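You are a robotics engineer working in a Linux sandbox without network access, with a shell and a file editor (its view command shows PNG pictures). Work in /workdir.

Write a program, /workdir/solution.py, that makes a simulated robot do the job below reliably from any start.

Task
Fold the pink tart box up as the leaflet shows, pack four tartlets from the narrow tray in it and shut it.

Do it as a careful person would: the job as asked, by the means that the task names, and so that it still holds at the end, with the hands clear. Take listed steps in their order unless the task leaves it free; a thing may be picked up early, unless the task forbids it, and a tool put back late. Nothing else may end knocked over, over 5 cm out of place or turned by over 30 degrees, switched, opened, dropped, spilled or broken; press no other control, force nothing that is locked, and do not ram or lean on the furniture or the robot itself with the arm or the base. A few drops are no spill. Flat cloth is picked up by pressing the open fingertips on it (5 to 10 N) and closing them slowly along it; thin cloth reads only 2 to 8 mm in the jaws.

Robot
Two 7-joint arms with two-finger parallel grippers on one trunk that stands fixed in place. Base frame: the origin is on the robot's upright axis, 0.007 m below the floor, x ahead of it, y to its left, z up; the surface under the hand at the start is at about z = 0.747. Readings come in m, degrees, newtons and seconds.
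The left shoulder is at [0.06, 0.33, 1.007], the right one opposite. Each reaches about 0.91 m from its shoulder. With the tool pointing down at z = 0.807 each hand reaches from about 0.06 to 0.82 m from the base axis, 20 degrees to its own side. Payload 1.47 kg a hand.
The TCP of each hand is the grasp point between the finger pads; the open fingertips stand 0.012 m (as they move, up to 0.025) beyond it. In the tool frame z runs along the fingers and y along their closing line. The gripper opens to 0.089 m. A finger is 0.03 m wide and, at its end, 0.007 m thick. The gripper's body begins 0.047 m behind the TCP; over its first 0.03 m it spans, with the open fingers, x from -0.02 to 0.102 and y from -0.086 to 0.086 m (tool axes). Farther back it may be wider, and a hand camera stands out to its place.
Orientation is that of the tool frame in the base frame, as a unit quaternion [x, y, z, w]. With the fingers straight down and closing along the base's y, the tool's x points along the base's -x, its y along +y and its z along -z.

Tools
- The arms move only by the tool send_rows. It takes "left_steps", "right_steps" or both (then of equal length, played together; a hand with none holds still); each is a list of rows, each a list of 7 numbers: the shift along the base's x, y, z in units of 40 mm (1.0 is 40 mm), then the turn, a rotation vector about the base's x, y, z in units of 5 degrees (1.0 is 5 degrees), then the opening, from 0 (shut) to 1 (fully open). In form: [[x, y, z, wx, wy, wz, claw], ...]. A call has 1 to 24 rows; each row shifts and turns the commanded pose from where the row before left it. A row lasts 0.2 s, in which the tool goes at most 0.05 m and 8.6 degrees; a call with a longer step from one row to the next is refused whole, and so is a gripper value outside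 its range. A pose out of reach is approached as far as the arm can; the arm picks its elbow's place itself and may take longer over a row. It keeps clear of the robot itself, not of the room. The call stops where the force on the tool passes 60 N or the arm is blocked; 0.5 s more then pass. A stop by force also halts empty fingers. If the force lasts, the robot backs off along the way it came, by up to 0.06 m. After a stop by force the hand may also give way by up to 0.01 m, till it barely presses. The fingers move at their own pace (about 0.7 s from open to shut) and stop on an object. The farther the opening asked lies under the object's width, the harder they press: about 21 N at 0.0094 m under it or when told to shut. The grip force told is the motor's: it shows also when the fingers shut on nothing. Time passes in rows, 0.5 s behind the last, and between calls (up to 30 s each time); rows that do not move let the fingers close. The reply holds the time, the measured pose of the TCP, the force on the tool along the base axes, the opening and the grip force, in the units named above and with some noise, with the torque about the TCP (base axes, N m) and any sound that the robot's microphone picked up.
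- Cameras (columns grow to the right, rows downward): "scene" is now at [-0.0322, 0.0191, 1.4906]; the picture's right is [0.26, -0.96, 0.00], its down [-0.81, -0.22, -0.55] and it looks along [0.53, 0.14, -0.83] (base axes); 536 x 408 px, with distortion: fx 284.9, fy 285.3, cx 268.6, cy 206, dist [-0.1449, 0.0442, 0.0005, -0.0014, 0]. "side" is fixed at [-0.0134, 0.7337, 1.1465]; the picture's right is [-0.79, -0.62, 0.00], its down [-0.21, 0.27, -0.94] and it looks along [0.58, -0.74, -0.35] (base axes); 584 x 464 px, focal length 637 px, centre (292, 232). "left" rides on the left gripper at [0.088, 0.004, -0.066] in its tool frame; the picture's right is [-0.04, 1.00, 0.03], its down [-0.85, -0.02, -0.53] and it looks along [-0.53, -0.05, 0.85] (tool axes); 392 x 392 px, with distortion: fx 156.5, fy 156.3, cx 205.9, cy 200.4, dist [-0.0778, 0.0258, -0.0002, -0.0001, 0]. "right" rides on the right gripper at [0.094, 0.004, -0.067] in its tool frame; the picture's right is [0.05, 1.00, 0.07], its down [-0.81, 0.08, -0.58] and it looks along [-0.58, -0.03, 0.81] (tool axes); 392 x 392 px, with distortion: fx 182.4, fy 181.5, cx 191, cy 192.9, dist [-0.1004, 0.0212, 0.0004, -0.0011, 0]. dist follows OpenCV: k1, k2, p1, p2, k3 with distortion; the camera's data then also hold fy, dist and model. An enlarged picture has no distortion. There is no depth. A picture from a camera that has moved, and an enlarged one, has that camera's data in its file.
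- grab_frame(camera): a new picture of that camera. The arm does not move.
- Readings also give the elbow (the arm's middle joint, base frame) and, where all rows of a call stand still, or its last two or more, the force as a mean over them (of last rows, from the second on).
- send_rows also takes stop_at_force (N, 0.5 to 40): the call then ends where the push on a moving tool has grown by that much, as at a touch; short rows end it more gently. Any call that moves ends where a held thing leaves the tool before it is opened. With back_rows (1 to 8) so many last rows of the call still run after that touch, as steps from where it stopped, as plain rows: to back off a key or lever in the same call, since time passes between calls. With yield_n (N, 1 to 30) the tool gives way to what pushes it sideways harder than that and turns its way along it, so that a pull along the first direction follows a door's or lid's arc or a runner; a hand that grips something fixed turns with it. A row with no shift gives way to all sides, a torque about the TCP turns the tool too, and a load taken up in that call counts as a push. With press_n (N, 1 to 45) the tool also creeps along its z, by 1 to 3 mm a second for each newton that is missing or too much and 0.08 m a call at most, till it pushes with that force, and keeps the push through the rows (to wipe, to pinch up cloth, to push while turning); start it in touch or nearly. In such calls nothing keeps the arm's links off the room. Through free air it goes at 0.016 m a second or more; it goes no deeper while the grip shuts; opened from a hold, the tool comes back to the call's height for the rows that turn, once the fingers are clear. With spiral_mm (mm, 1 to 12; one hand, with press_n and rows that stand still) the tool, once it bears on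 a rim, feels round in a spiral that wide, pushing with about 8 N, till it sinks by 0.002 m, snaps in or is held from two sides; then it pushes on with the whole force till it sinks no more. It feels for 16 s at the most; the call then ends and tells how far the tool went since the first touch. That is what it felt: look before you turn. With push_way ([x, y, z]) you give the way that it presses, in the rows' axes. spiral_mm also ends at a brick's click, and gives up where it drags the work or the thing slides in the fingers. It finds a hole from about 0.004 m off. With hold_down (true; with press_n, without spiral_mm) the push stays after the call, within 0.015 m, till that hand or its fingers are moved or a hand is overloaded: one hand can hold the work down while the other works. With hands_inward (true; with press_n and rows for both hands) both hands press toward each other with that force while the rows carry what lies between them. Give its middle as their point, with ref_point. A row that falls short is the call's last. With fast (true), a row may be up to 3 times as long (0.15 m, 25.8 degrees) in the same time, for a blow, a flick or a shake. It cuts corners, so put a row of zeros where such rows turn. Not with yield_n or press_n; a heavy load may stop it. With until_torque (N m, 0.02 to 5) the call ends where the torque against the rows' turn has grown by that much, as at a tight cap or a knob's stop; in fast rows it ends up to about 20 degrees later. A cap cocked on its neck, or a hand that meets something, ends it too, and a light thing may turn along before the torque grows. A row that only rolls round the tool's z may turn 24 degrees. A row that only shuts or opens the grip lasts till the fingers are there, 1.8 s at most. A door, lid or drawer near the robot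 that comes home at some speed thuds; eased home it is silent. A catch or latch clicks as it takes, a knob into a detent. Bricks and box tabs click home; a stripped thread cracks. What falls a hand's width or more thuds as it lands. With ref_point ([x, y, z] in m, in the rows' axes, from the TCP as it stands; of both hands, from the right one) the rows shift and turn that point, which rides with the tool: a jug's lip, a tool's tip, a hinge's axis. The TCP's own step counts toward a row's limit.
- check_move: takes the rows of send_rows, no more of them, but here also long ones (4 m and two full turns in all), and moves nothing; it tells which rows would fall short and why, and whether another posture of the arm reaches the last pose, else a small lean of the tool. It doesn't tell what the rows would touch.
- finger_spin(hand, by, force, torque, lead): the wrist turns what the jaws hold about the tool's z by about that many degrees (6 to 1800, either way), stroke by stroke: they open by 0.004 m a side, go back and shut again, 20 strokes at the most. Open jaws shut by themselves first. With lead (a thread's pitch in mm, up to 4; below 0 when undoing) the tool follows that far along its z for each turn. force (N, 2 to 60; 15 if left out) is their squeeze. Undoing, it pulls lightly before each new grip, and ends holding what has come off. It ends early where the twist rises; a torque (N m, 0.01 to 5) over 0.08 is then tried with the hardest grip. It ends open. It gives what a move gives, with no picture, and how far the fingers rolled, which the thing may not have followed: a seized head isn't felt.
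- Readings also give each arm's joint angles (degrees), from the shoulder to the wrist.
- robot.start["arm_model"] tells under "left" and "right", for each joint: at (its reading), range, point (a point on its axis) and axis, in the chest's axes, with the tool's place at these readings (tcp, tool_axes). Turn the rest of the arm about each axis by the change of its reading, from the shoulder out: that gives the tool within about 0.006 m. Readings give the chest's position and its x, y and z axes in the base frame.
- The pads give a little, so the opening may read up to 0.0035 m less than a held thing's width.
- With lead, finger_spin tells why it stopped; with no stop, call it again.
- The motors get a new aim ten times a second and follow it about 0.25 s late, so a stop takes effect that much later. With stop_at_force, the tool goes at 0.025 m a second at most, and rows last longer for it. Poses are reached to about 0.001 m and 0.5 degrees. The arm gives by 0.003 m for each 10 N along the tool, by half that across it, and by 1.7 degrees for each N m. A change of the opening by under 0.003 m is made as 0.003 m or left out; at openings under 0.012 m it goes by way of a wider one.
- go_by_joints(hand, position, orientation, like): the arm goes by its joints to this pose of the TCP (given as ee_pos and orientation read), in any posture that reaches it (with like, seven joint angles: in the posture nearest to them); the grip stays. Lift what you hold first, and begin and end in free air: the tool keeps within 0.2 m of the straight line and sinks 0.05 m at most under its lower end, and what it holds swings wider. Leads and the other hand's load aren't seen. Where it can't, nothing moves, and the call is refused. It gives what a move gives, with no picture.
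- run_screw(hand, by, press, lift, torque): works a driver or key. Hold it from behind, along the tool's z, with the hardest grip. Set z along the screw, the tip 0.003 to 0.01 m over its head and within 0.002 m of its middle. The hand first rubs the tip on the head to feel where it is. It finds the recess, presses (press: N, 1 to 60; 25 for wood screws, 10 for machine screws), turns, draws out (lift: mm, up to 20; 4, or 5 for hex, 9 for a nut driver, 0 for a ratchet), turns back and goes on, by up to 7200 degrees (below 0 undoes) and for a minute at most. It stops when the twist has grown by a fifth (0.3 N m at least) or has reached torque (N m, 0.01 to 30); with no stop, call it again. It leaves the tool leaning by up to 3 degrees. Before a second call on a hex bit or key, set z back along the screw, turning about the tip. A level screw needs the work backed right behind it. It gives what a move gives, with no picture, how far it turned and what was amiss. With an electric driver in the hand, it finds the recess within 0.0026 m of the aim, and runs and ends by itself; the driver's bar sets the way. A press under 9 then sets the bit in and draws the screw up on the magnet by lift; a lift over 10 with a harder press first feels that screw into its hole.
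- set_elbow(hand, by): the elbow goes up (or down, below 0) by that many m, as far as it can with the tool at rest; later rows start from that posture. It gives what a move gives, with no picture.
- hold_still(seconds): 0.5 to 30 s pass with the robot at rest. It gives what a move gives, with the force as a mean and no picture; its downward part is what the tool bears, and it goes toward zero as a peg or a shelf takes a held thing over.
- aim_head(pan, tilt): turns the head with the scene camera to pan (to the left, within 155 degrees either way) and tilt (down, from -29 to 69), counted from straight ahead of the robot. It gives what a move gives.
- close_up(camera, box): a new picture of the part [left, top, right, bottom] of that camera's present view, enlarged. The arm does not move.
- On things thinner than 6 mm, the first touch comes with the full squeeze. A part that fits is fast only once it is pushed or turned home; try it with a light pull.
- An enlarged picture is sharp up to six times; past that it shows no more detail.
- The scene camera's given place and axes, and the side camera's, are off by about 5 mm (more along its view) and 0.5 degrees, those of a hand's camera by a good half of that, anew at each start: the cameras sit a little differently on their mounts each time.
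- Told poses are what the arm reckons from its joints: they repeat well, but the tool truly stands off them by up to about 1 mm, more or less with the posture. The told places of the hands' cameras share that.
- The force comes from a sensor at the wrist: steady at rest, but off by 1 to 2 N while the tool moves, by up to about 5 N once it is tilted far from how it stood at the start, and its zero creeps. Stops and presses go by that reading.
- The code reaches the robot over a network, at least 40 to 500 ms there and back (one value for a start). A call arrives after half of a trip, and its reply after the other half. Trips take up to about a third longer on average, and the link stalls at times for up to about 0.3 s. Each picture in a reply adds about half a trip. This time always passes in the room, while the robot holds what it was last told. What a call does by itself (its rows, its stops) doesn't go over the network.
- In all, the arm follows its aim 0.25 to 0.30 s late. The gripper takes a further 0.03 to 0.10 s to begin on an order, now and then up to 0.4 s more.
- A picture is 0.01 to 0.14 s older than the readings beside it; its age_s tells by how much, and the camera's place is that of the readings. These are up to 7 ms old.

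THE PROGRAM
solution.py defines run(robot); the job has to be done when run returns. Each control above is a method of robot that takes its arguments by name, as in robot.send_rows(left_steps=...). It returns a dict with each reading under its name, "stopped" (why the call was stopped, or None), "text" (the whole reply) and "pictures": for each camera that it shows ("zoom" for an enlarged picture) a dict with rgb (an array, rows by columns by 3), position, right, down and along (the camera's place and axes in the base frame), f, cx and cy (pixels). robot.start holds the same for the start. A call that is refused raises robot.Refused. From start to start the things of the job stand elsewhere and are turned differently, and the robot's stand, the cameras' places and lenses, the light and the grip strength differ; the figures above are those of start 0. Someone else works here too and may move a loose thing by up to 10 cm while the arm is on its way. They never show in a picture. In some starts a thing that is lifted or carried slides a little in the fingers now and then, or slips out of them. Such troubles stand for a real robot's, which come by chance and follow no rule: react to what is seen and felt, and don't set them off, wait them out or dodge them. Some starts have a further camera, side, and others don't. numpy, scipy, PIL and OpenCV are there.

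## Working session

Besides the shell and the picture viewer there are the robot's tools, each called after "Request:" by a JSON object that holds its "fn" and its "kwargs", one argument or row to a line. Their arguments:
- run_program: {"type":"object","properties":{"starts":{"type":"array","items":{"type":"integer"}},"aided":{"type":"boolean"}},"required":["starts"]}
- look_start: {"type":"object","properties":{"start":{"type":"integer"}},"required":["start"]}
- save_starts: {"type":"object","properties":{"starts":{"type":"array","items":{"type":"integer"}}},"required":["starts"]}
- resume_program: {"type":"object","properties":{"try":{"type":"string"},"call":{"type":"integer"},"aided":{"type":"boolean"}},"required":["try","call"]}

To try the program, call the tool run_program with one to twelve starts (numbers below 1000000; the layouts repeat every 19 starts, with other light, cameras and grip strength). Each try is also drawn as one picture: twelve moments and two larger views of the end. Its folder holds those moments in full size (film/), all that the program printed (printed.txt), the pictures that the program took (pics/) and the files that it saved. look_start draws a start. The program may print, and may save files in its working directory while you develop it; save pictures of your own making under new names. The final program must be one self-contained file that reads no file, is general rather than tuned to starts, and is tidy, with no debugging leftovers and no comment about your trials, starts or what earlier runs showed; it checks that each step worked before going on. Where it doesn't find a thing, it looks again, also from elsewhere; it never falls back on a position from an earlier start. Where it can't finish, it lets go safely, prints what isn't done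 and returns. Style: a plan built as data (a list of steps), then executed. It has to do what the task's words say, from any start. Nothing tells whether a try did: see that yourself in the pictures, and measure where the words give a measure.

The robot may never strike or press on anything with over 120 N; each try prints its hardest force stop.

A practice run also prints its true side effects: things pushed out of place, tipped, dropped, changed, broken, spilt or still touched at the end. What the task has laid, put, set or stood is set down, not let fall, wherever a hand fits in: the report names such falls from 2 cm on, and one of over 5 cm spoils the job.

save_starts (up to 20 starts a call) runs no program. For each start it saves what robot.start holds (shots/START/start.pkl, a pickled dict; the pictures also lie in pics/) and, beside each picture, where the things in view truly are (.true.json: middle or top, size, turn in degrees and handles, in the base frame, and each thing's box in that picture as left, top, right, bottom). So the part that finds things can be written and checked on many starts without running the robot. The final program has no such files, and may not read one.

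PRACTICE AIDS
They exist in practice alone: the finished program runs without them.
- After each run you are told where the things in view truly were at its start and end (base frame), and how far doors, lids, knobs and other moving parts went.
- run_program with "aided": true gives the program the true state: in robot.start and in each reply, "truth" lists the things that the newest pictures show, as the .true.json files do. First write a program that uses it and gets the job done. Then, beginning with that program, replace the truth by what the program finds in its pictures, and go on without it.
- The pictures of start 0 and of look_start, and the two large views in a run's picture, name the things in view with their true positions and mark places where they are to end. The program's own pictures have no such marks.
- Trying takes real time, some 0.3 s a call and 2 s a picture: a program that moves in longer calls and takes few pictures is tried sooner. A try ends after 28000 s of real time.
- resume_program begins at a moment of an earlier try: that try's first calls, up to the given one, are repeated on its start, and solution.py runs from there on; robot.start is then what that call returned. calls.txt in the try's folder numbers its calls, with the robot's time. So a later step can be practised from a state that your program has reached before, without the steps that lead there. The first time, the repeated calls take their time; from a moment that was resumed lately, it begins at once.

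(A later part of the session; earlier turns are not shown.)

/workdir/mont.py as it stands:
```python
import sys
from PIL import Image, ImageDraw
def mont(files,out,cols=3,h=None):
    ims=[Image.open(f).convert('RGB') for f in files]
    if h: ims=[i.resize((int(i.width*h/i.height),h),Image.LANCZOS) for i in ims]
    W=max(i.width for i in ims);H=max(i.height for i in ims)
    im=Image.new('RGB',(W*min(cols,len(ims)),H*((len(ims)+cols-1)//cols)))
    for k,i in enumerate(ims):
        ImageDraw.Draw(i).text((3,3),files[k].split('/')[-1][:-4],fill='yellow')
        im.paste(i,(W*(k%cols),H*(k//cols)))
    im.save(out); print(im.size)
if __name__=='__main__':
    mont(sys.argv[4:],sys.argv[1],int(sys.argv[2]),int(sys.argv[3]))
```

```bash
cd /workdir && head -c 29000 src/g_job.py
```

```text
# ---------------------------------------------------------------- the job

SLOTS = 35.0 * np.array([(-1, 1, 0), (-1, -1, 0), (1, 1, 0), (1, -1, 0)])


def as_balls(points, radius):
    return np.column_stack([points, np.full(len(points), radius)])


class Stroke(namedtuple("Stroke", "job shape arguments flip")):
    """A motion of one hand that is laid out anew, each time, for where the box then is."""

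    def __call__(self):
        ways = self.shape(self.job.box, *self.arguments)
        return flipped(ways) if self.flip else ways


def elbow_room(work, help_):
    """How near two arms come when they take turns, the helping one first."""
    helps, works = ([option.balls[part] for part in turns(option.ways)] for option in (help_, work))
    order = [balls for pair in zip(helps, works) for balls in pair]
    return min(gap(moving, resting[-1]).min() for resting, moving in zip(order, order[1:]))


class Job:
    """Carries out the steps of the plan."""

    def __init__(self, robot):
        self.rig = Rig(robot)
        self.eyes = Eyes(self.rig)
        self.box = Box((450, 0, TABLE), 180)
        self.around = self.tray = self.tartlets = np.zeros((0, 3))
        self.nearest = 0.0      # so near to the robot the table is known to bear the box
        self.touched = ()       # the creases that the present step works on
        self.margin = 0.0       # the room that the hands must leave each other
        self.hold = None        # the stroke by which a hand holds the box
        self.way_out = []       # that hand's way back

    # ------------------------------------------------------------ seeing

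    def look(self, unsure=(), learn=False):
        """Update the box from new pictures; tells how far it has moved."""
        before, self.box = self.box, self.eyes.follow(self.box, unsure, learn)
        self.rig.table = self.box.middle[2] - CARD / 2
        self.rig.wall = min(self.rig.wall, RIM.points(self.box)[:, 1].min() - 55)
        self.around = self.around[apart(self.around, self.tartlets) > 35]
        self.rig.things = np.vstack([as_balls(self.around, 4), as_balls(self.tartlets - 15 * UP, 27)])
        self.assume({})
        return self.box.distance(before)

    def assume(self, angles):
        self.box = self.box.folded(angles)
        self.rig.card = as_balls(self.box.raised_points(), 0)

    def expect(self, angles):
        """Measure creases that should now stand at about these angles."""
        self.assume(angles)
        return self.look(tuple(angles))

    def confirm(self):
        """Look once more before touching: the box may have been moved while the arms were on their way."""
        sagging = ("back wall", "lid") if self.box.angle["back wall"] + self.box.angle["lid"] > 15 else ()
        try:
            if self.look(sagging) > 20:
                raise Moved("the box has been moved")
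        except Unseen:
            # The arms may hide a box that one of them holds.
            if not self.rig.holder:
                raise

    # ------------------------------------------------------------ handling

    def strokes(self, shape, *choices, flips=(False, True)):
        """The strokes of this shape for all choices of its arguments."""
        return [Stroke(self, shape, arguments, flip) for arguments in product(*choices) for flip in flips]

    def pins(self, hand, *spots):
        """The strokes that pin the box at one of the spots and keep clear of its walls."""
        strokes = [stroke for spot in spots
                   for stroke in self.strokes(pin, -hand.side * vec(20, 30, 10, 40), *zip(spot))]
        return [stroke for stroke in strokes if gap(hand_at(stroke()[-2])[:-2], self.rig.card) > 0]

    def release(self):
        hand = self.rig.holder
        if hand:
            self.rig.park(self.rig.other(hand))
            self.rig.holder = self.hold = None
            hand.go(self.way_out)

    def bring(self, hand, strokes):
        """Bring one hand to the start of one of the strokes, with the other out of the way."""
        self.release()
        options = self.rig.options(hand, strokes)
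        self.rig.park(self.rig.other(hand), options[:3])
        stroke = self.rig.reach(hand, options)
        if not stroke:
            raise NoWay(f"the {hand.name} hand finds no free way")
        self.confirm()
        return stroke

    def alone(self, hand, strokes):
        hand.perform(self.bring(hand, strokes)())

    def take_hold(self, hand, option):
        """Do the first turn of a helping stroke, if the hand can get there."""
        self.release()
        self.rig.park(self.rig.other(hand), [option])
        if not self.rig.reach(hand, [option]):
            return False
        self.confirm()
        ways = option.stroke()[turns(option.ways)[0]]
        self.rig.holder, self.hold, self.way_out = hand, option.stroke, ways[-2::-1]
        hand.perform(ways)
        return True

    def pairs(self, choices):
        """The ways for one hand to hold the box that leave the other room for its work, best first."""
        def cost(pair):
            _, works, help_ = pair
            return help_.cost + min(work.cost + crowding(elbow_room(work, help_) - self.margin) for work in works)

        pairs = []
        for hand, strokes, helps in choices:
            works = self.rig.options(hand, strokes)[:24]
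            if works:
                pairs += product([hand], [works], self.rig.options(self.rig.other(hand), helps)[:40])
        paired(pairs)  #DEV
        return cheapest(pairs, cost)

    def bring_both(self, choices):
        """Let one hand hold the box and bring the other to its work; gives that hand and its stroke."""
        rig = self.rig
        for hand, strokes, helps in choices:
            stroke = rig.holder is rig.other(hand) and self.hold in helps and rig.reach(hand, rig.options(hand, strokes))
            if stroke:
                return hand, stroke
        for hand, works, help_ in self.pairs(choices)[:6]:
            stroke = self.take_hold(rig.other(hand), help_) and rig.reach(hand, works)
            if stroke:
                return hand, stroke
        raise NoWay("the hands do not both fit at the box")

    def together(self, *choices):
        """One hand works and the other helps, by turns; a choice is (hand, its strokes, helping strokes)."""
        try:
            hand, stroke = self.bring_both(choices)
        except NoWay:
            self.move_box(goal for goal in self.free_places() if self.box.distance(goal) > 15 and self.fits(goal, choices))
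            hand, stroke = self.bring_both(choices)
        self.confirm()
        works, helps = ([ways[part] for part in turns(ways)] for ways in (stroke(), self.hold()))
        hand.perform(works[0])
        for help_, work in zip(helps[1:], works[1:]):
            self.rig.holder = self.hold = None
            self.rig.other(hand).perform(help_)
            hand.perform(work)

    def retreat(self):
        """Let go and lift both hands off the work: the freer one first, the one that holds it last."""
        def way_out(hand):
            return let_go(Way(hand.pose, 0), max(30, hand.width + 8))

        rig = self.rig
        for hand in sorted(rig.hands, key=lambda hand: -gap(hand_at(way_out(hand)[-1]), rig.other(hand).balls)):
            hand.laden = False
            if hand is not rig.holder and hand.pose[2, 3] < rig.table + ABOVE + 10:
                hand.go(way_out(hand))
        self.release()

    def recover(self):
        """Stand back after a mishap and find out how things are."""
        self.retreat()
        try:
            self.look(self.touched)
        except Unseen:
            for hand in self.rig.hands:
                self.rig.park(hand)
            self.box = self.eyes.find(self.box)
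            self.look(self.touched)

    # ------------------------------------------------------------ the steps

    def survey(self):
        """Find the box and all else on the table, and calibrate the cameras on the flat blank."""
        rig = self.rig

        def hover(asides, *attitudes):
            for hand in rig.hands:
                spots = [shift(380, aside * hand.side, rig.table + 250) for aside in asides]
                strokes = [stay(0, *[spot @ attitude @ DOWN for spot in spots]) for attitude in attitudes]
                if not rig.reach(hand, rig.options(hand, strokes)):
                    raise NoWay(f"the {hand.name} hand cannot look over the table")

        self.box = self.eyes.find(self.box)
        self.look(learn=True)
        hover((140, 215), turn(y=-20) @ turn(z=90))
        self.look(learn=True)
        self.around = self.eyes.scan(self.box)
        self.look(learn=True)
        hover([200], turn(), turn(z=180))
        self.look(learn=True)
        self.alone(rig.right, self.strokes(pin, *zip((15, 0, 0, OPEN, 0, 6))))
        self.box = self.eyes.touched(self.box, place(rig.right.pose, (0, 0, tip(OPEN)))[2] - PAD * sin(15))
        rig.right.go([moved(rig.right.way, 120 * UP)])
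        self.look(learn=True)
        self.nearest = min(RIM.points(self.box)[:, 0].min() + 130, 505)
        return self.find_tray()

    def find_tray(self):
        """Of all that is round and yellow, the tartlets are the four that lie together."""
        self.rig.park(self.rig.left)
        seen = self.eyes.tartlets()
        if len(seen) < 4:
            self.rig.park(self.rig.right)
            return False
        self.tray = self.tartlets = seen[np.argsort(apart(seen, np.median(seen, axis=0)[None]))[:4]]
        self.look()
        return True

    def free_places(self, apron=0.0):
        """Places that the box can be slid to; first those with room all round and in easy reach.

        The apron is the further room that is wanted before the front wall.
        """
        tray = [np.linspace(a, a + 1.08 * (b - a), 8) for a, b in product(self.tray, repeat=2)]
        low = np.vstack([as_balls(self.around[self.around[:, 2] < self.rig.table + 50], 0),
                         as_balls(np.reshape(tray, (-1, 3)), 52)])
        low[:, 2] = 0

        def room(box):
            points = np.vstack([RIM.points(box)[::3], place(box.frame(), (0, -HALF_Y - apron, 0))])
            return gap(as_balls(points * (1, 1, 0), 0), low)

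        def cost(box):
            (x, y, _), askew = box.middle, (box.yaw - 2) % 360 - 180
            return (3 * max(0, 45 - room(box)) + 2 * max(0, self.nearest - x) + 0.5 * abs(x - 485)
                    + 0.4 * abs(y + 30) + 3 * abs(askew) + 0.05 * box.distance(here))

        here, given = self.box, []
        turned = (182 - here.yaw + 180) % 360 - 180
        moves = [vec(x, y, 0, turned + yaw) for x, y, yaw
                 in product(range(-120, 181, 15), range(-100, 281, 20), (-16, -8, -4, 0, 4, 8, 16))]
        least = min(8, room(here) - 2)
        for move in sorted(moves, key=lambda move: cost(here.changed(move))):
            goal = here.changed(move)
            if (len(given) < 40 and all(goal.distance(other) > 22 for other in given)
                    and all(room(here.changed(part * move)) > least for part in np.linspace(0.1, 1, 7))):
                given.append(goal)
                yield goal

    def fits(self, goal, choices):
        """Whether the hands would have room for their work if the box lay at the goal."""
        here, self.box = self.box, goal
        pairs = self.pairs(choices)
        self.box = here
        return bool(pairs)

    def move_box(self, goals):
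        """Tow the box to the first of the goals that a hand can take it to; tells whether it is there."""
        sides = [side for side in ("near side", "far side") if self.box.angle[side] > 60]
        for goal in goals:
            if self.box.distance(goal) <= 15:
                return True
            strokes = self.strokes(tow, (0, -20, 20, 40), sides, [goal])
            for hand in self.rig.hands[::-1]:
                if self.rig.options(hand, strokes):
                    self.alone(hand, strokes)
                    self.box = goal
                    return self.look() < 25
        return False

    def make_room(self, apron=0.0):
        return self.move_box(self.free_places(apron))

    def peel(self, panel, *choices):
        """Lift a flat panel off the table; a choice is (hand, place along the edge, leans, pins)."""
        for force in (8, 9, 10):
            if self.box.angle[panel] >= 8:
                return
            if force == 9 and "near" in panel:
                # The panel may hang over the table's edge.
                self.alone(self.rig.right, self.strokes(drag, [(22, 0, 0)], (-10, -20, 10)))
                self.look()
            try:
                self.together(*[(hand, self.strokes(peel, [panel], [along], leans, [force]), pins)
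                                for hand, along, leans, pins in choices])
                self.expect({panel: 22})
            except Slipped as slip:
                print(f"peel the {panel}: {slip}")
                self.recover()
        if self.box.angle[panel] < 8:
            raise Trouble(f"the {panel} stays flat")

    def fold(self, panel, peak, wait, aside, *choices):
        """Peel a panel in line with the pinning hand, then bend it over a little aside from that."""
        self.peel(panel, *choices)
        self.together(*[(hand, self.strokes(fold_up, [panel], [along], [aside], leans, [peak], [wait]), pins)
                        for hand, along, leans, pins in choices])

    def stands(self, panel, angle, least):
        """Whether a panel has taken its fold. Its angle is then better known than pictures could tell."""
        self.expect({panel: angle})
        if self.box.angle[panel] > least:
            self.assume({panel: angle})
        return self.box.angle[panel] > least

    def side(self, panel):
        out = 1 if "near" in panel else -1
        self.fold(panel, 157, 1.5 * SET, 40, *[
            (hand, 0, [-out * hand.side], self.pins(self.rig.other(hand), (-56 * out, 0, OPEN, 90 * out * hand.side)))
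            for hand in self.rig.hands])
        self.assume({ear: self.box.angle[ear] or -12 for ear in PANELS if PANELS[ear].parent == panel})
        return self.stands(panel, 85, 50)

    def ear(self, panel):
        left, right = self.rig.hands
        sweeps = self.strokes(swing_ear, [panel], [150], (0, 14, 26), (0, 90, 45, -45))
        if "back" in panel:
            self.together((right, sweeps, self.pins(left, (0, -60))), (left, sweeps, self.pins(right, (0, 290))))
        else:
            self.together((left, sweeps, self.pins(right, (0, 35))))
        return self.stands(panel, 85, 45)

    def front_wall(self):
        hand, pins = self.rig.left, self.pins(self.rig.right, (0, 35))
        course = [(88, 100, SET), (8, 118, SET), (42, 102, 0)]
        self.peel("inner wall", (hand, 0, (1, -1), pins))
        self.together((hand, self.strokes(raise_wall, ["front wall"], [WALL], [56.5], (1, -1), [course]), pins))
        self.expect({"front wall": 45, "wall top": 25, "inner wall": 25})
        return self.box.angle["front wall"] > 20

    def inner_wall(self):
        if "click" not in self.rig.heard:
            self.together((self.rig.left, self.strokes(roll_over), self.strokes(seat_tabs, (20, 28), (-25, -45))))
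        if "click" not in self.rig.heard:
            raise Trouble("the tabs did not click")
        self.assume({"front wall": 90, "wall top": 88, "inner wall": 92, "near side": 89, "far side": 89,
                     "near front ear": 90, "far front ear": 90})
        self.look()
        return True

    def lift_lid(self, course):
        self.together((self.rig.right, self.strokes(raise_wall, ["back wall"], [WALL + LID], [48], (-1, 1), [course]),
                       self.pins(self.rig.left, (0, -30))))

    def back_wall(self):
        """Crease the back wall, and lay the lid down again so that the table backs it for the wings."""
        self.peel("flap", (self.rig.right, 0, (-1, 1), self.pins(self.rig.left, (0, -30))))
        self.lift_lid([(92, 100, 0.5), (0, 75, SET / 2)])
        self.expect({"back wall": 0, "flap": 38})
        return self.box.angle["flap"] > 20

    def wing(self, panel):
        out = 1 if "near" in panel else -1
        self.assume({"back wall": 0})
        self.fold(panel, 165, SET / 2, 26, *[
            (hand, along * out, [-out * hand.side], self.pins(self.rig.other(hand), *[(-x * out, y, 56) for x in (34, 22, 12)]))
            for hand, along, y in zip(self.rig.hands, (100, 88), (271, 205))])
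        return self.stands(panel, 92, 55)

    def flap(self):
        self.lift_lid([(0, 116, SET), (92, 118, SET), (35, 100, 0)])
        self.expect({"back wall": 31, "lid": 0, "flap": 63})
        return self.box.angle["back wall"] > 15 and self.box.angle["flap"] > 48

    def blocked(self):
        """For each tartlet, which of the slots in the box it blocks."""
        return np.linalg.norm(self.tartlets[:, None, :2] - place(self.box.frame(), SLOTS)[:, :2], axis=2) < 58

    def grips(self, tartlet, slot):
        """The strokes that take the tartlet with room for the fingers, the roomiest first."""
        others = self.tartlets[apart(self.tartlets, tartlet[None]) > 1]
        things = np.vstack([as_balls(self.around, 0), as_balls(others, 27), self.rig.card])

        def room(stroke):
            return gap(hand_at(stroke()[2])[-4:], things)

        strokes = self.strokes(carry, [tartlet], [slot], range(0, 180, 20), (0, -12, -24))
        return sorted((s for s in strokes if room(s) > 0), key=lambda s: crowding(room(s)) - s.arguments[-1] / 12)

    def sight(self, hand, spot):
        """The tartlet that the hand's camera shows at this spot."""
        seen = self.eyes.tartlets(hand)
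        log("tartlet", spot[:2], apart(spot[None], seen))  #DEV
        if apart(spot[None], seen)[0] > 12:
            raise Moved("the tartlet is not where it should be")
        return seen[np.argmin(apart(seen, spot[None]))]

    def pack(self, count):
        hand = self.rig.left
        self.release()
        self.rig.park(self.rig.right)
        self.rig.park(hand)
        seen = self.eyes.tartlets()
        self.tartlets = seen[apart(seen, np.vstack(np.linspace(self.tray, self.box.middle, 5))) < 140]
        self.look()
        blocked = self.blocked()
        packed = blocked.sum(axis=1) == 1
        if packed.sum() >= count:
            return True
        if packed.all():
            raise Trouble("no further tartlet is to be seen")
        tartlet = self.tartlets[np.argmax(~packed * (self.tartlets[:, 0] + 1000 * blocked.any(axis=1)))]
        slot = SLOTS[np.argmin(blocked[packed].any(axis=0))]
        stroke = self.bring(hand, self.grips(tartlet, slot))
        for stage in (1, 2):
            tartlet = self.sight(hand, tartlet)
            ways = stroke._replace(arguments=(tartlet, *stroke.arguments[1:]))()
            hand.go([ways[stage]])
        width = hand.grip_gently()
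        hand.laden = True
        hand.go([way._replace(width=width) for way in ways[3:-2]])
        hand.laden = False
        hand.go([ways[-2]._replace(width=width)])
        log("held", width, hand.width, hand.reading("finger_force"))  #DEV
        hand.go([way._replace(width=60) for way in (ways[-2], *ways[-2:])])
        self.sight(hand, place(self.box.frame(), slot))
        return packed.sum() + 1 >= count

    def shut(self):
        self.together((self.rig.right, self.strokes(lead_lid, (25, 12)), self.strokes(tuck_flap, flips=[False])))
        self.assume({"near back ear": 90, "far back ear": 90})
        self.expect({"back wall": 89, "lid": 91, "flap": 88})
        wall, lid, flap = (self.box.angle[panel] for panel in BACK)
        return wall > 83 and wall + lid > 176 and flap > 70
```

```bash
cd /workdir && tail -c +29001 src/g_job.py; cat src/h_plan.py
```

```text
# ---------------------------------------------------------------- the plan

# What a step is for, what does it, with which arguments, and which creases it changes.
Step = namedtuple("Step", "name act arguments creases", defaults=((), ()))

EARS = ("near back ear", "far back ear", "near front ear", "far front ear")
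FRONT = ("front wall", "wall top", "inner wall")
BACK = ("back wall", "lid", "flap")

PLAN = [
    Step("find the blank and the tartlets", Job.survey),
    Step("raise the near side", Job.side, ["near side"], ["near side"]),
    Step("make room round the blank", Job.make_room),
    Step("raise the far side", Job.side, ["far side"], ["far side"]),
    *[Step(f"turn in the {ear}", Job.ear, [ear], [ear]) for ear in EARS],
    Step("raise the front wall", Job.front_wall, creases=FRONT),
    Step("lock the inner wall over the ears", Job.inner_wall, creases=FRONT),
    Step("make room round the lid", Job.make_room),
    Step("raise the back wall and the lid", Job.back_wall, creases=BACK),
    *[Step(f"fold the {wing}", Job.wing, [wing], [wing]) for wing in ("near wing", "far wing")],
    Step("fold the flap and stand the lid up", Job.flap, creases=BACK),
    Step("make room before the box", Job.make_room, [55]),
    *[Step(f"pack tartlet {count}", Job.pack, [count]) for count in (1, 2, 3, 4)],
    Step("shut the lid", Job.shut, creases=BACK),
]

# For each try at a step, the room that the hands must leave each other.
MARGINS = (7, 7, 0, 12, 0, 7)


def do_step(job, step):
    """Do a step until its own check says that it has worked."""
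    job.touched, upset = step.creases, False
    for margin in MARGINS:
        job.margin = margin
        try:
            if upset:
                job.recover()
            if step.act(job, *step.arguments):
                return True
            upset = False
            print(f"{step.name}: not yet as it should be")
        except (Trouble, job.rig.robot.Refused) as trouble:
            upset = True
            print(f"{step.name}: {trouble}")
    return False


def run(robot):
    job, remaining = Job(robot), list(PLAN)
    while remaining and do_step(job, remaining[0]):
        remaining.pop(0)
    try:
        job.retreat()
        for hand in job.rig.hands:
            job.rig.park(hand)
    except (Trouble, robot.Refused) as trouble:
        print(f"stand clear: {trouble}")
    print("Not done: " + "; ".join(step.name for step in remaining) if remaining else "The box is packed and shut.")
```

```bash
cd /workdir && cat all.sh cl.sh sum.sh; ls runs | tail -12; ls runs/096_start50; for s in 42 50 51 60 52; do echo == $s; grep -nE 'tartlet|held' runs/096_start$s/log.txt | cut -c1-220; done
```

```text
N=${1:-$(ls -d runs/* | tail -1 | cut -c6-8)}
for r in $(ls -dv runs/${N}_start${S:-*}); do echo "#### $r"; grep -vE "${G:-^pairs|^grip|STOP.*left the tool}" $r/log.txt | sed -E 's/  +/ /g; s/\[ /[/g; s/ \]/]/g; s/(^==.*\] [0-9.]+) .*/\1/' | cut -c1-${W:-170} | tail -${T:-80}; done
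sed -E 's/  +/ /g; s/\[ /[/g; s/\.[0-9]//g; s/\.( |\])/\1/g; s/ \]/]/g; s/-0\b/0/g; s/send_rows/sr/' runs/$1/calls_log.txt | awk -v a=$2 -v b=$3 '$1>=a && $1<=b'
N=${1:-$(ls -d runs/* | tail -1 | cut -c6-8)}
for r in $(ls -dv runs/${N}_start*); do echo "#### ${r#runs/}: $(grep -o '== .*' $r/log.txt | tail -1 | sed -E 's/  +/ /g' | cut -c1-100)"; grep -oE '(TROUBLE|REFUSED|Error).*' $r/log.txt | cut -c1-150 | uniq -c | cut -c6-; done
094_start45
094_start47
094_start52
095_start52
096_start37
096_start38
096_start42
096_start50
096_start51
096_start52
096_start53
096_start60
a00.png
a01.png
a02.png
a03.png
a04.png
a05.png
a06.png
a07.png
a08.png
a09.png
a10.png
a11.png
a12.png
a13.png
a14.png
a15.png
a16.png
a17.png
a18.png
a19.png
a20.png
calls.txt
calls_log.txt
film
film.png
log.txt
look0008.pkl
look0015.pkl
look0038.pkl
look0043.pkl
look0049.pkl
look0054.pkl
look0058.pkl
look0063.pkl
look0072.pkl
look0087.pkl
look0091.pkl
look0097.pkl
look0101.pkl
look0110.pkl
look0123.pkl
look0128.pkl
look0136.pkl
look0145.pkl
look0151.pkl
look0158.pkl
look0168.pkl
look0185.pkl
look0190.pkl
look0198.pkl
look0206.pkl
look0216.pkl
look0222.pkl
look0227.pkl
look0233.pkl
look0242.pkl
look0251.pkl
look0257.pkl
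look0262.pkl
look0268.pkl
look0274.pkl
look0289.pkl
look0294.pkl
look0304.pkl
look0313.pkl
look0320.pkl
look0331.pkl
look0338.pkl
look0344.pkl
look0351.pkl
look0359.pkl
look0373.pkl
look0378.pkl
look0388.pkl
look0397.pkl
look0405.pkl
look0419.pkl
look0424.pkl
look0432.pkl
look0444.pkl
look0454.pkl
look0467.pkl
look0472.pkl
look0480.pkl
look0490.pkl
look0498.pkl
look0508.pkl
look0517.pkl
look0523.pkl
look0529.pkl
look0534.pkl
look0555.pkl
look0560.pkl
look0582.pkl
look0587.pkl
look0610.pkl
look0615.pkl
look0627.pkl
look0632.pkl
look0637.pkl
look0644.pkl
look0649.pkl
look0654.pkl
look0672.pkl
look0678.pkl
look0690.pkl
pics
printed.txt
s00.pkl
s01.pkl
s02.pkl
s03.pkl
s04.pkl
s05.pkl
s06.pkl
s07.pkl
s08.pkl
s09.pkl
s10.pkl
s11.pkl
s12.pkl
s13.pkl
s14.pkl
s15.pkl
s16.pkl
s17.pkl
s18.pkl
s19.pkl
s20.pkl
solution.py
== 42
1:(1.5,6.5) == 0 find the blank and the tartlets True t=42 real=53 call=60 [421.2 -99.  746.5] 187.0 
51:  STOP stopped in row 3 (right hand): the held thing left the tool; the commanded pose is now the measured one
58:  STOP stopped in row 3 (left hand): the held thing left the tool; the commanded pose is now the measured one
64:tartlet [609.9 141.9] [5.]
65:tartlet [614.8 142.9] [0.]
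66:held 40.49999999999999 41.099999999999994 3.2
67:tartlet [ 518.5 -130.6] [2.4]
68:== 16 pack tartlet 1 True t=846 real=1044 call=529 [482.2 -96.9 746.5] 182.1 ns=89 fs=89 nfe=90 nbe=85 ffe=90 fbe=85 fw=90 wt=88 iw=92 bw=27 l=3 nw=92 fw=92 f=54
70:tartlet [524.1 169.9] [3.1]
71:tartlet [525.5 172.6] [0.4]
73:  STOP stopped in row 2 (left hand): the held thing left the tool; the commanded pose is now the measured one
74:held 43.599999999999994 44.5 2.3
75:tartlet [516.4 -61.2] [2.9]
76:== 17 pack tartlet 2 True t=878 real=1074 call=556 [482.6 -97.4 746.5] 182.1 ns=89 fs=89 nfe=90 nbe=85 ffe=90 fbe=85 fw=90 wt=88 iw=92 bw=26 l=3 nw=92 fw=92 f=54
78:tartlet [454.8 144.6] [2.1]
79:tartlet [452.8 145.1] [0.4]
80:held 43.599999999999994 44.5 2.2
81:tartlet [ 448.2 -134. ] [2.5]
82:== 18 pack tartlet 3 True t=909 real=1105 call=580 [481.8 -97.7 746.5] 182.3 ns=89 fs=89 nfe=90 nbe=85 ffe=90 fbe=85 fw=90 wt=88 iw=92 bw=26 l=3 nw=92 fw=92 f=54
84:tartlet [365.1 179. ] [2.8]
85:tartlet [367.6 180.3] [29.5]
86:TROUBLE pack tartlet 4: the tartlet is not where it should be
88:tartlet [395.3 179. ] [3.2]
89:tartlet [397.9 180.8] [0.5]
91:  STOP stopped in row 2 (left hand): the held thing left the tool; the commanded pose is now the measured one
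92:held 43.599999999999994 43.9 2.2
93:tartlet [445.8 -63.7] [2.]
94:== 19 pack tartlet 4 True t=959 real=1156 call=624 [482.1 -97.5 746.5] 182.1 ns=89 fs=89 nfe=90 nbe=85 ffe=90 fbe=85 fw=90 wt=88 iw=92 bw=26 l=2 nw=92 fw=92 f=54
== 50
1:(1.5,7.7) == 0 find the blank and the tartlets True t=53 real=62 call=59 [ 526.4 -194.9  739.5] 184.9 
35:  STOP stopped in row 3 (right hand): the held thing left the tool; the commanded pose is now the measured one
38:  STOP stopped in row 1 (left hand): the held thing left the tool; the commanded pose is now the measured one
56:  STOP stopped in row 3 (right hand): the held thing left the tool; the commanded pose is now the measured one
63:  STOP stopped in row 3 (left hand): the held thing left the tool; the commanded pose is now the measured one
69:tartlet [707.1 153.4] [5.7]
70:tartlet [712.7 152.8] [1.]
72:  STOP stopped in row 2 (left hand): the held thing left the tool; the commanded pose is now the measured one
73:held 46.699999999999996 48.5 3.9
74:tartlet [ 546.3 -160.9] [4.1]
75:== 16 pack tartlet 1 True t=980 real=1161 call=549 [ 509.8 -127.5  739.5] 182.6 ns=89 fs=89 nfe=90 nbe=85 ffe=90 fbe=85 fw=90 wt=88 iw=92 bw=26 nw=92 fw=92 f=55
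77:tartlet [613.5 149.2] [6.4]
78:tartlet [618.  153.8] [1.5]
80:  STOP stopped in row 2 (left hand): the held thing left the tool; the commanded pose is now the measured one
82:  STOP stopped in row 1 (left hand): the held thing left the tool; the commanded pose is now the measured one
83:held 46.699999999999996 48.5 3.4
84:tartlet [543.1 -90.8] [3.7]
85:== 17 pack tartlet 2 True t=1024 real=1200 call=577 [ 509.7 -127.4  739.5] 182.6 ns=89 fs=89 nfe=90 nbe=85 ffe=90 fbe=85 fw=90 wt=88 iw=92 bw=26 l=-3 nw=92 fw=92 f=55
87:tartlet [531.  154.3] [4.1]
88:tartlet [531.  158.4] [1.1]
90:  STOP stopped in row 2 (left hand): the held thing left the tool; the commanded pose is now the measured one
92:  STOP stopped in row 1 (left hand): the held thing left the tool; the commanded pose is now the measured one
93:held 46.699999999999996 48.800000000000004 3.6
94:tartlet [ 476.8 -163.8] [3.2]
95:== 18 pack tartlet 3 True t=1062 real=1235 call=604 [ 510.4 -127.5  739.5] 182.3 ns=89 fs=89 nfe=90 nbe=85 ffe=90 fbe=85 fw=90 wt=88 iw=92 bw=26 l=-3 nw=92 fw=92 f=55
97:tartlet [476.4 123.7] [5.7]
98:tartlet [479.2 128.7] [1.]
100:  STOP stopped in row 13 (left hand): the held thing left the tool; the commanded pose is now the measured one
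101:TROUBLE pack tartlet 4: the left hand stopped in row 13 (left hand): the held thing left the tool; the commanded pose is now the measured one
103:tartlet [477.3  13.5] [7.3]
104:tartlet [484.6  13.4] [89.1]
105:TROUBLE pack tartlet 4: the tartlet is not where it should be
107:tartlet [560.7  50.2] [7.7]
108:tartlet [568.3  48.8] [0.3]
109:held 46.699999999999996 49.099999999999994 5.0
110:tartlet [473.2 -93.4] [2.9]
111:== 19 pack tartlet 4 True t=1151 real=1316 call=667 [ 509.7 -126.8  739.5] 182.6 ns=89 fs=89 nfe=90 nbe=85 ffe=90 fbe=85 fw=90 wt=88 iw=92 bw=26 l=-3 nw=92 fw=92 f=55
== 51
1:(1.2,4.0) == 0 find the blank and the tartlets True t=48 real=58 call=60 [ 509.3 -252.6  743.9] 137.9 
37:  STOP stopped in row 24 (left hand): the held thing left the tool; the commanded pose is now the measured one
44:  STOP stopped in row 1 (left hand): the held thing left the tool; the commanded pose is now the measured one
57:  STOP stopped in row 3 (right hand): the held thing left the tool; the commanded pose is now the measured one
67:  STOP stopped in row 3 (right hand): the held thing left the tool; the commanded pose is now the measured one
74:  STOP stopped in row 3 (left hand): the held thing left the tool; the commanded pose is now the measured one
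80:tartlet [580.2 190.7] [6.]
81:tartlet [585.8 192.9] [1.]
82:held 40.49999999999999 42.9 3.5
83:tartlet [528.7 -94.2] [2.4]
84:== 16 pack tartlet 1 True t=1138 real=1401 call=660 [492.5 -60.5 743.9] 182.1 ns=89 fs=89 nfe=90 nbe=85 ffe=90 fbe=85 fw=90 wt=88 iw=92 bw=26 nw=92 fw=92 f=55
86:tartlet [503.7 190.1] [6.]
87:tartlet [508.8 193.1] [0.3]
89:  STOP stopped in row 2 (left hand): the held thing left the tool; the commanded pose is now the measured one
90:held 43.599999999999994 45.1 2.3
91:tartlet [526.6 -24.3] [3.5]
92:== 17 pack tartlet 2 True t=1173 real=1432 call=686 [492.8 -60.4 743.9] 181.9 ns=89 fs=89 nfe=90 nbe=85 ffe=90 fbe=85 fw=90 wt=88 iw=92 bw=27 nw=92 fw=92 f=55
94:tartlet [433.3 195.6] [4.3]
95:tartlet [437.  197.8] [26.3]
96:TROUBLE pack tartlet 3: the tartlet is not where it should be
99:tartlet [411.6 174.9] [4.3]
100:tartlet [415.1 177.3] [0.7]
101:held 43.599999999999994 44.5 2.3
102:tartlet [458.5 -96.9] [3.5]
103:== 18 pack tartlet 3 True t=1222 real=1477 call=727 [492.1 -60.6 743.9] 182.2 ns=89 fs=89 nfe=90 nbe=85 ffe=90 fbe=85 fw=90 wt=88 iw=92 bw=26 nw=92 fw=92 f=55
105:tartlet [342.6 195.2] [2.9]
106:tartlet [344.3 197.6] [0.5]
107:held 46.699999999999996 47.199999999999996 0.8
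108:tartlet [455.8 -27.3] [1.8]
109:== 19 pack tartlet 4 True t=1252 real=1504 call=750 [492.1 -60.9 743.9] 182.2 ns=89 fs=89 nfe=90 nbe=85 ffe=90 fbe=85 fw=90 wt=88 iw=92 bw=26 nw=92 fw=92 f=55
== 60
1:(0.6,6.6) == 0 find the blank and the tartlets True t=64 real=66 call=61 [ 449.4 -175.   737. ] 157.8 
39:  STOP stopped in row 20 (left hand): the held thing left the tool; the commanded pose is now the measured one
60:  STOP stopped in row 3 (right hand): the held thing left the tool; the commanded pose is now the measured one
67:  STOP stopped in row 3 (left hand): the held thing left the tool; the commanded pose is now the measured one
73:tartlet [644.1  55.8] [5.]
74:tartlet [649.1  55.5] [0.9]
75:held 43.599999999999994 45.199999999999996 1.7
76:tartlet [ 494.3 -193.2] [2.4]
77:== 16 pack tartlet 1 True t=1110 real=1291 call=550 [ 458.1 -159.4  736.9] 182.0 ns=89 fs=89 nfe=90 nbe=85 ffe=90 fbe=85 fw=90 wt=88 iw=92 bw=28 l=2 nw=92 fw=92 f=55
79:tartlet [551.4  78.2] [3.9]
80:tartlet [555.3  77.6] [0.3]
82:  STOP stopped in row 1 (left hand): the held thing left the tool; the commanded pose is now the measured one
83:TROUBLE pack tartlet 2: the left hand stopped in row 1 (left hand): the held thing left the tool; the commanded pose is now the measured one
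85:tartlet [551.5  77.9] [4.6]
86:tartlet [556.1  78.2] [0.8]
87:held 40.49999999999999 42.1 2.7
88:tartlet [ 492.1 -122.6] [1.2]
89:== 17 pack tartlet 2 True t=1190 real=1355 call=601 [ 458.2 -158.7  736.9] 181.9 ns=89 fs=89 nfe=90 nbe=85 ffe=90 fbe=85 fw=90 wt=88 iw=92 bw=29 l=1 nw=92 fw=92 f=55
91:tartlet [465.6  99. ] [4.]
92:tartlet [469.6  99.1] [0.6]
93:held 43.599999999999994 44.900000000000006 2.3
94:tartlet [ 424.5 -194.9] [1.1]
95:== 18 pack tartlet 3 True t=1230 real=1387 call=626 [ 458.3 -158.8  736.9] 181.8 ns=89 fs=89 nfe=90 nbe=85 ffe=90 fbe=85 fw=90 wt=88 iw=92 bw=29 l=1 nw=92 fw=92 f=55
97:tartlet [400.1  97.6] [2.8]
98:tartlet [402.7  98.5] [0.5]
99:held 40.49999999999999 42.9 3.7
100:tartlet [ 421.9 -125.3] [1.3]
101:== 19 pack tartlet 4 True t=1272 real=1420 call=652 [ 458.1 -159.1  736.9] 182.0 ns=89 fs=89 nfe=90 nbe=85 ffe=90 fbe=85 fw=90 wt=88 iw=92 bw=29 l=1 nw=92 fw=92 f=55
== 52
1:(0.5,6.3) == 0 find the blank and the tartlets True t=40 real=54 call=60 [ 507.8 -249.9  749.5] 184.8 
50:  STOP stopped in row 3 (left hand): the held thing left the tool; the commanded pose is now the measured one
57:  STOP stopped in row 3 (left hand): the held thing left the tool; the commanded pose is now the measured one
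63:tartlet [749.5  20. ] [6.6]
64:tartlet [755.5  22.7] [1.5]
66:  STOP stopped in row 2 (left hand): the held thing left the tool; the commanded pose is now the measured one
67:held 49.8 51.2 1.4
68:tartlet [ 526.1 -205.3] [2.6]
69:== 16 pack tartlet 1 True t=825 real=1008 call=538 [ 490.2 -171.2  749.5] 181.4 ns=89 fs=89 nfe=90 nbe=85 ffe=90 fbe=85 fw=90 wt=88 iw=92 bw=27 nw=92 fw=92 f=56
71:tartlet [644.   24.9] [4.7]
72:tartlet [647.4  28.1] [0.8]
73:held 49.8 50.7 2.9
74:tartlet [ 524.  -134.9] [2.5]
75:== 17 pack tartlet 2 True t=853 real=1036 call=561 [ 489.9 -170.6  749.5] 181.3 ns=89 fs=89 nfe=90 nbe=85 ffe=90 fbe=85 fw=90 wt=88 iw=92 bw=28 l=-1 nw=92 fw=92 f=56
77:tartlet [571.3  65.2] [0.5]
78:tartlet [570.8  65.2] [1.2]
79:held 49.8 50.7 3.0
80:tartlet [ 455.2 -207.4] [2.8]
81:== 18 pack tartlet 3 True t=880 real=1062 call=584 [ 489.  -171.3  749.5] 181.8 ns=89 fs=89 nfe=90 nbe=85 ffe=90 fbe=85 fw=90 wt=88 iw=92 bw=27 l=-1 nw=92 fw=92 f=56
83:tartlet [471.4  78.5] [3.4]
84:tartlet [473.1  81.4] [0.9]
85:held 49.8 50.4 1.5
86:tartlet [ 453.4 -136.8] [2.]
87:== 19 pack tartlet 4 True t=906 real=1087 call=607 [ 489.4 -170.8  749.5] 181.6 ns=89 fs=89 nfe=90 nbe=85 ffe=90 fbe=85 fw=90 wt=88 iw=92 bw=28 l=-1 nw=92 fw=92 f=56
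```

```bash
cd /workdir; awk 'length>120 {print FILENAME": "FNR": "length}' src/*.py; cat ed.py
```

```text
src/g_job.py: 134: 121
src/g_job.py: 148: 123
src/g_job.py: 357: 128
def sub(f,*pairs):
    f=f if '/' in f else __import__('glob').glob(f'/workdir/src/{f}*')[0]
    s=open(f).read()
    for a,b in zip(pairs[::2],pairs[1::2]):
        assert s.count(a)==1,(f,s.count(a),a)
        s=s.replace(a,b)
    open(f,'w').write(s)
def fn(f,start,end,new):
    f=f if '/' in f else __import__('glob').glob(f'/workdir/src/{f}*')[0]
    s=open(f).read(); i=s.index(start); j=s.index(end,i+1) if end else len(s)
    open(f,'w').write(s[:i]+new+s[j:])
```

View /workdir/runs/096_start52/film.png

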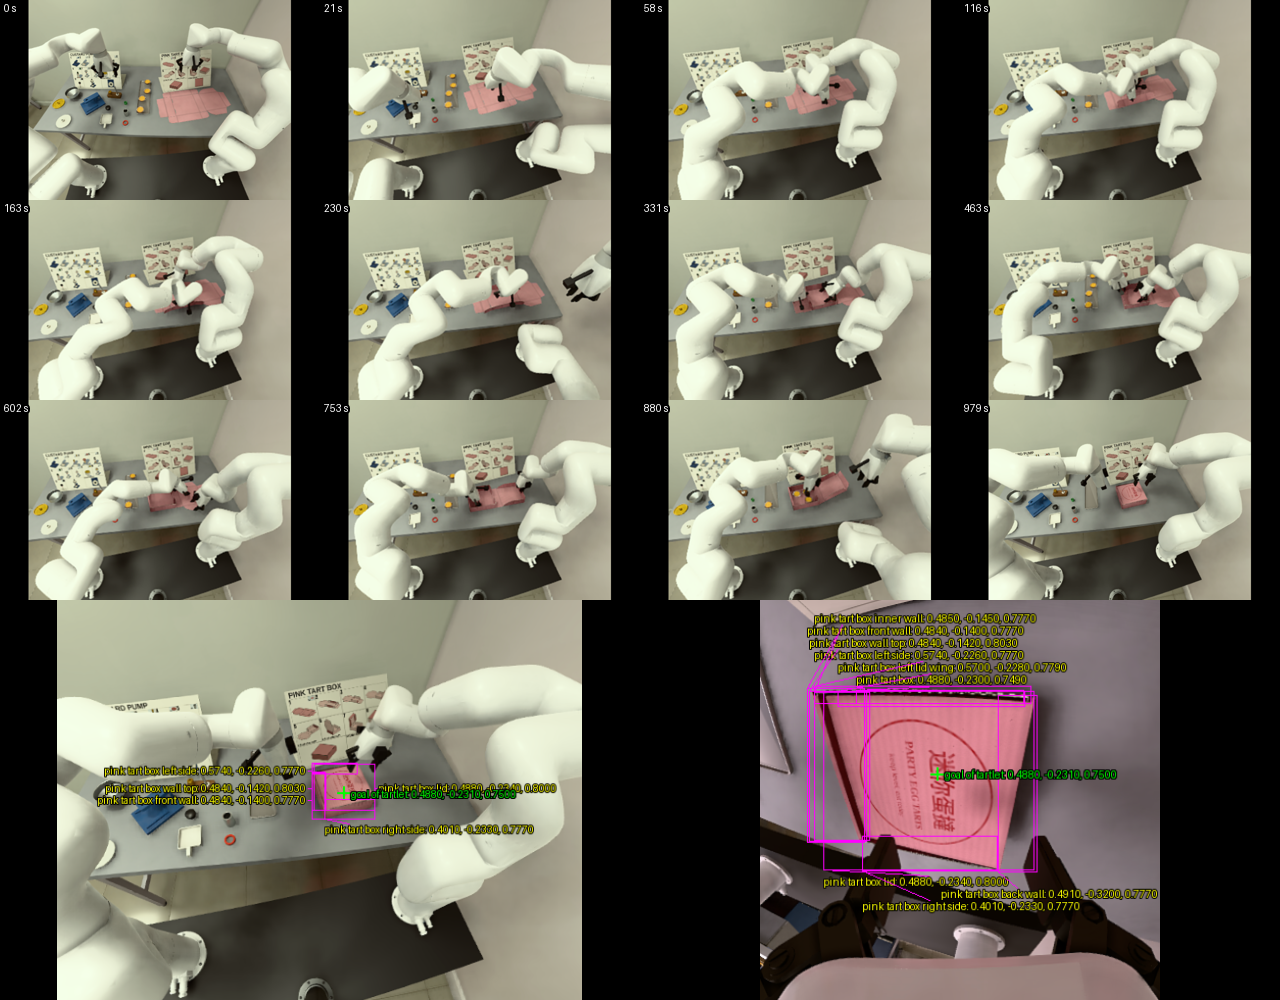

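```bash
cd /workdir; ls v | head -80; ls pics | head -30; ls runs | head -12; ls runs/002*/ runs/002*/pics | head -40
```

```text
a.png
all0.png
all1.png
b.png
c.png
k1.txt
k2.txt
l402_0.png
l402_1.png
l402_2.png
l427_0.png
l427_1.png
l427_2.png
l438_0.png
l438_1.png
l438_2.png
l478_0.png
l478_1.png
l478_2.png
l482_0.png
l482_1.png
l482_2.png
layouts.png
m.png
o.png
o0.png
o1.png
o2.png
002_start0
003_start0
004_start0
005_start0
006_start0
007_start0
008_start0
009_start0
010_start0
011_start0
012_start0
013_start0
runs/002_start0/:
calls.txt
film
film.png
pics
printed.txt
solution.py

runs/002_start0/pics:
000_left.json
000_left.png
000_right.json
000_right.png
000_scene.json
000_scene.png
000_side.json
000_side.png
003_scene.json
003_scene.png
004_zoom.json
004_zoom.png
005_zoom.json
005_zoom.png
006_zoom.json
006_zoom.png
007_zoom.json
007_zoom.png
008_zoom.json
008_zoom.png
009_zoom.json
009_zoom.png
```

```bash
cd /workdir && cat runs/002_start0/calls.txt | cut -c1-150; python3 mont.py v/m.png 3 420 runs/002_start0/pics/00[4-9]_zoom.png
```

```text
1 2.4 s send_rows
2 3.7 s aim_head
3 3.9 s grab_frame
4 4.1 s close_up
5 4.3 s close_up
6 4.5 s close_up
7 4.8 s close_up
8 5.0 s close_up
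9 5.3 s close_up
(1653, 840)
```

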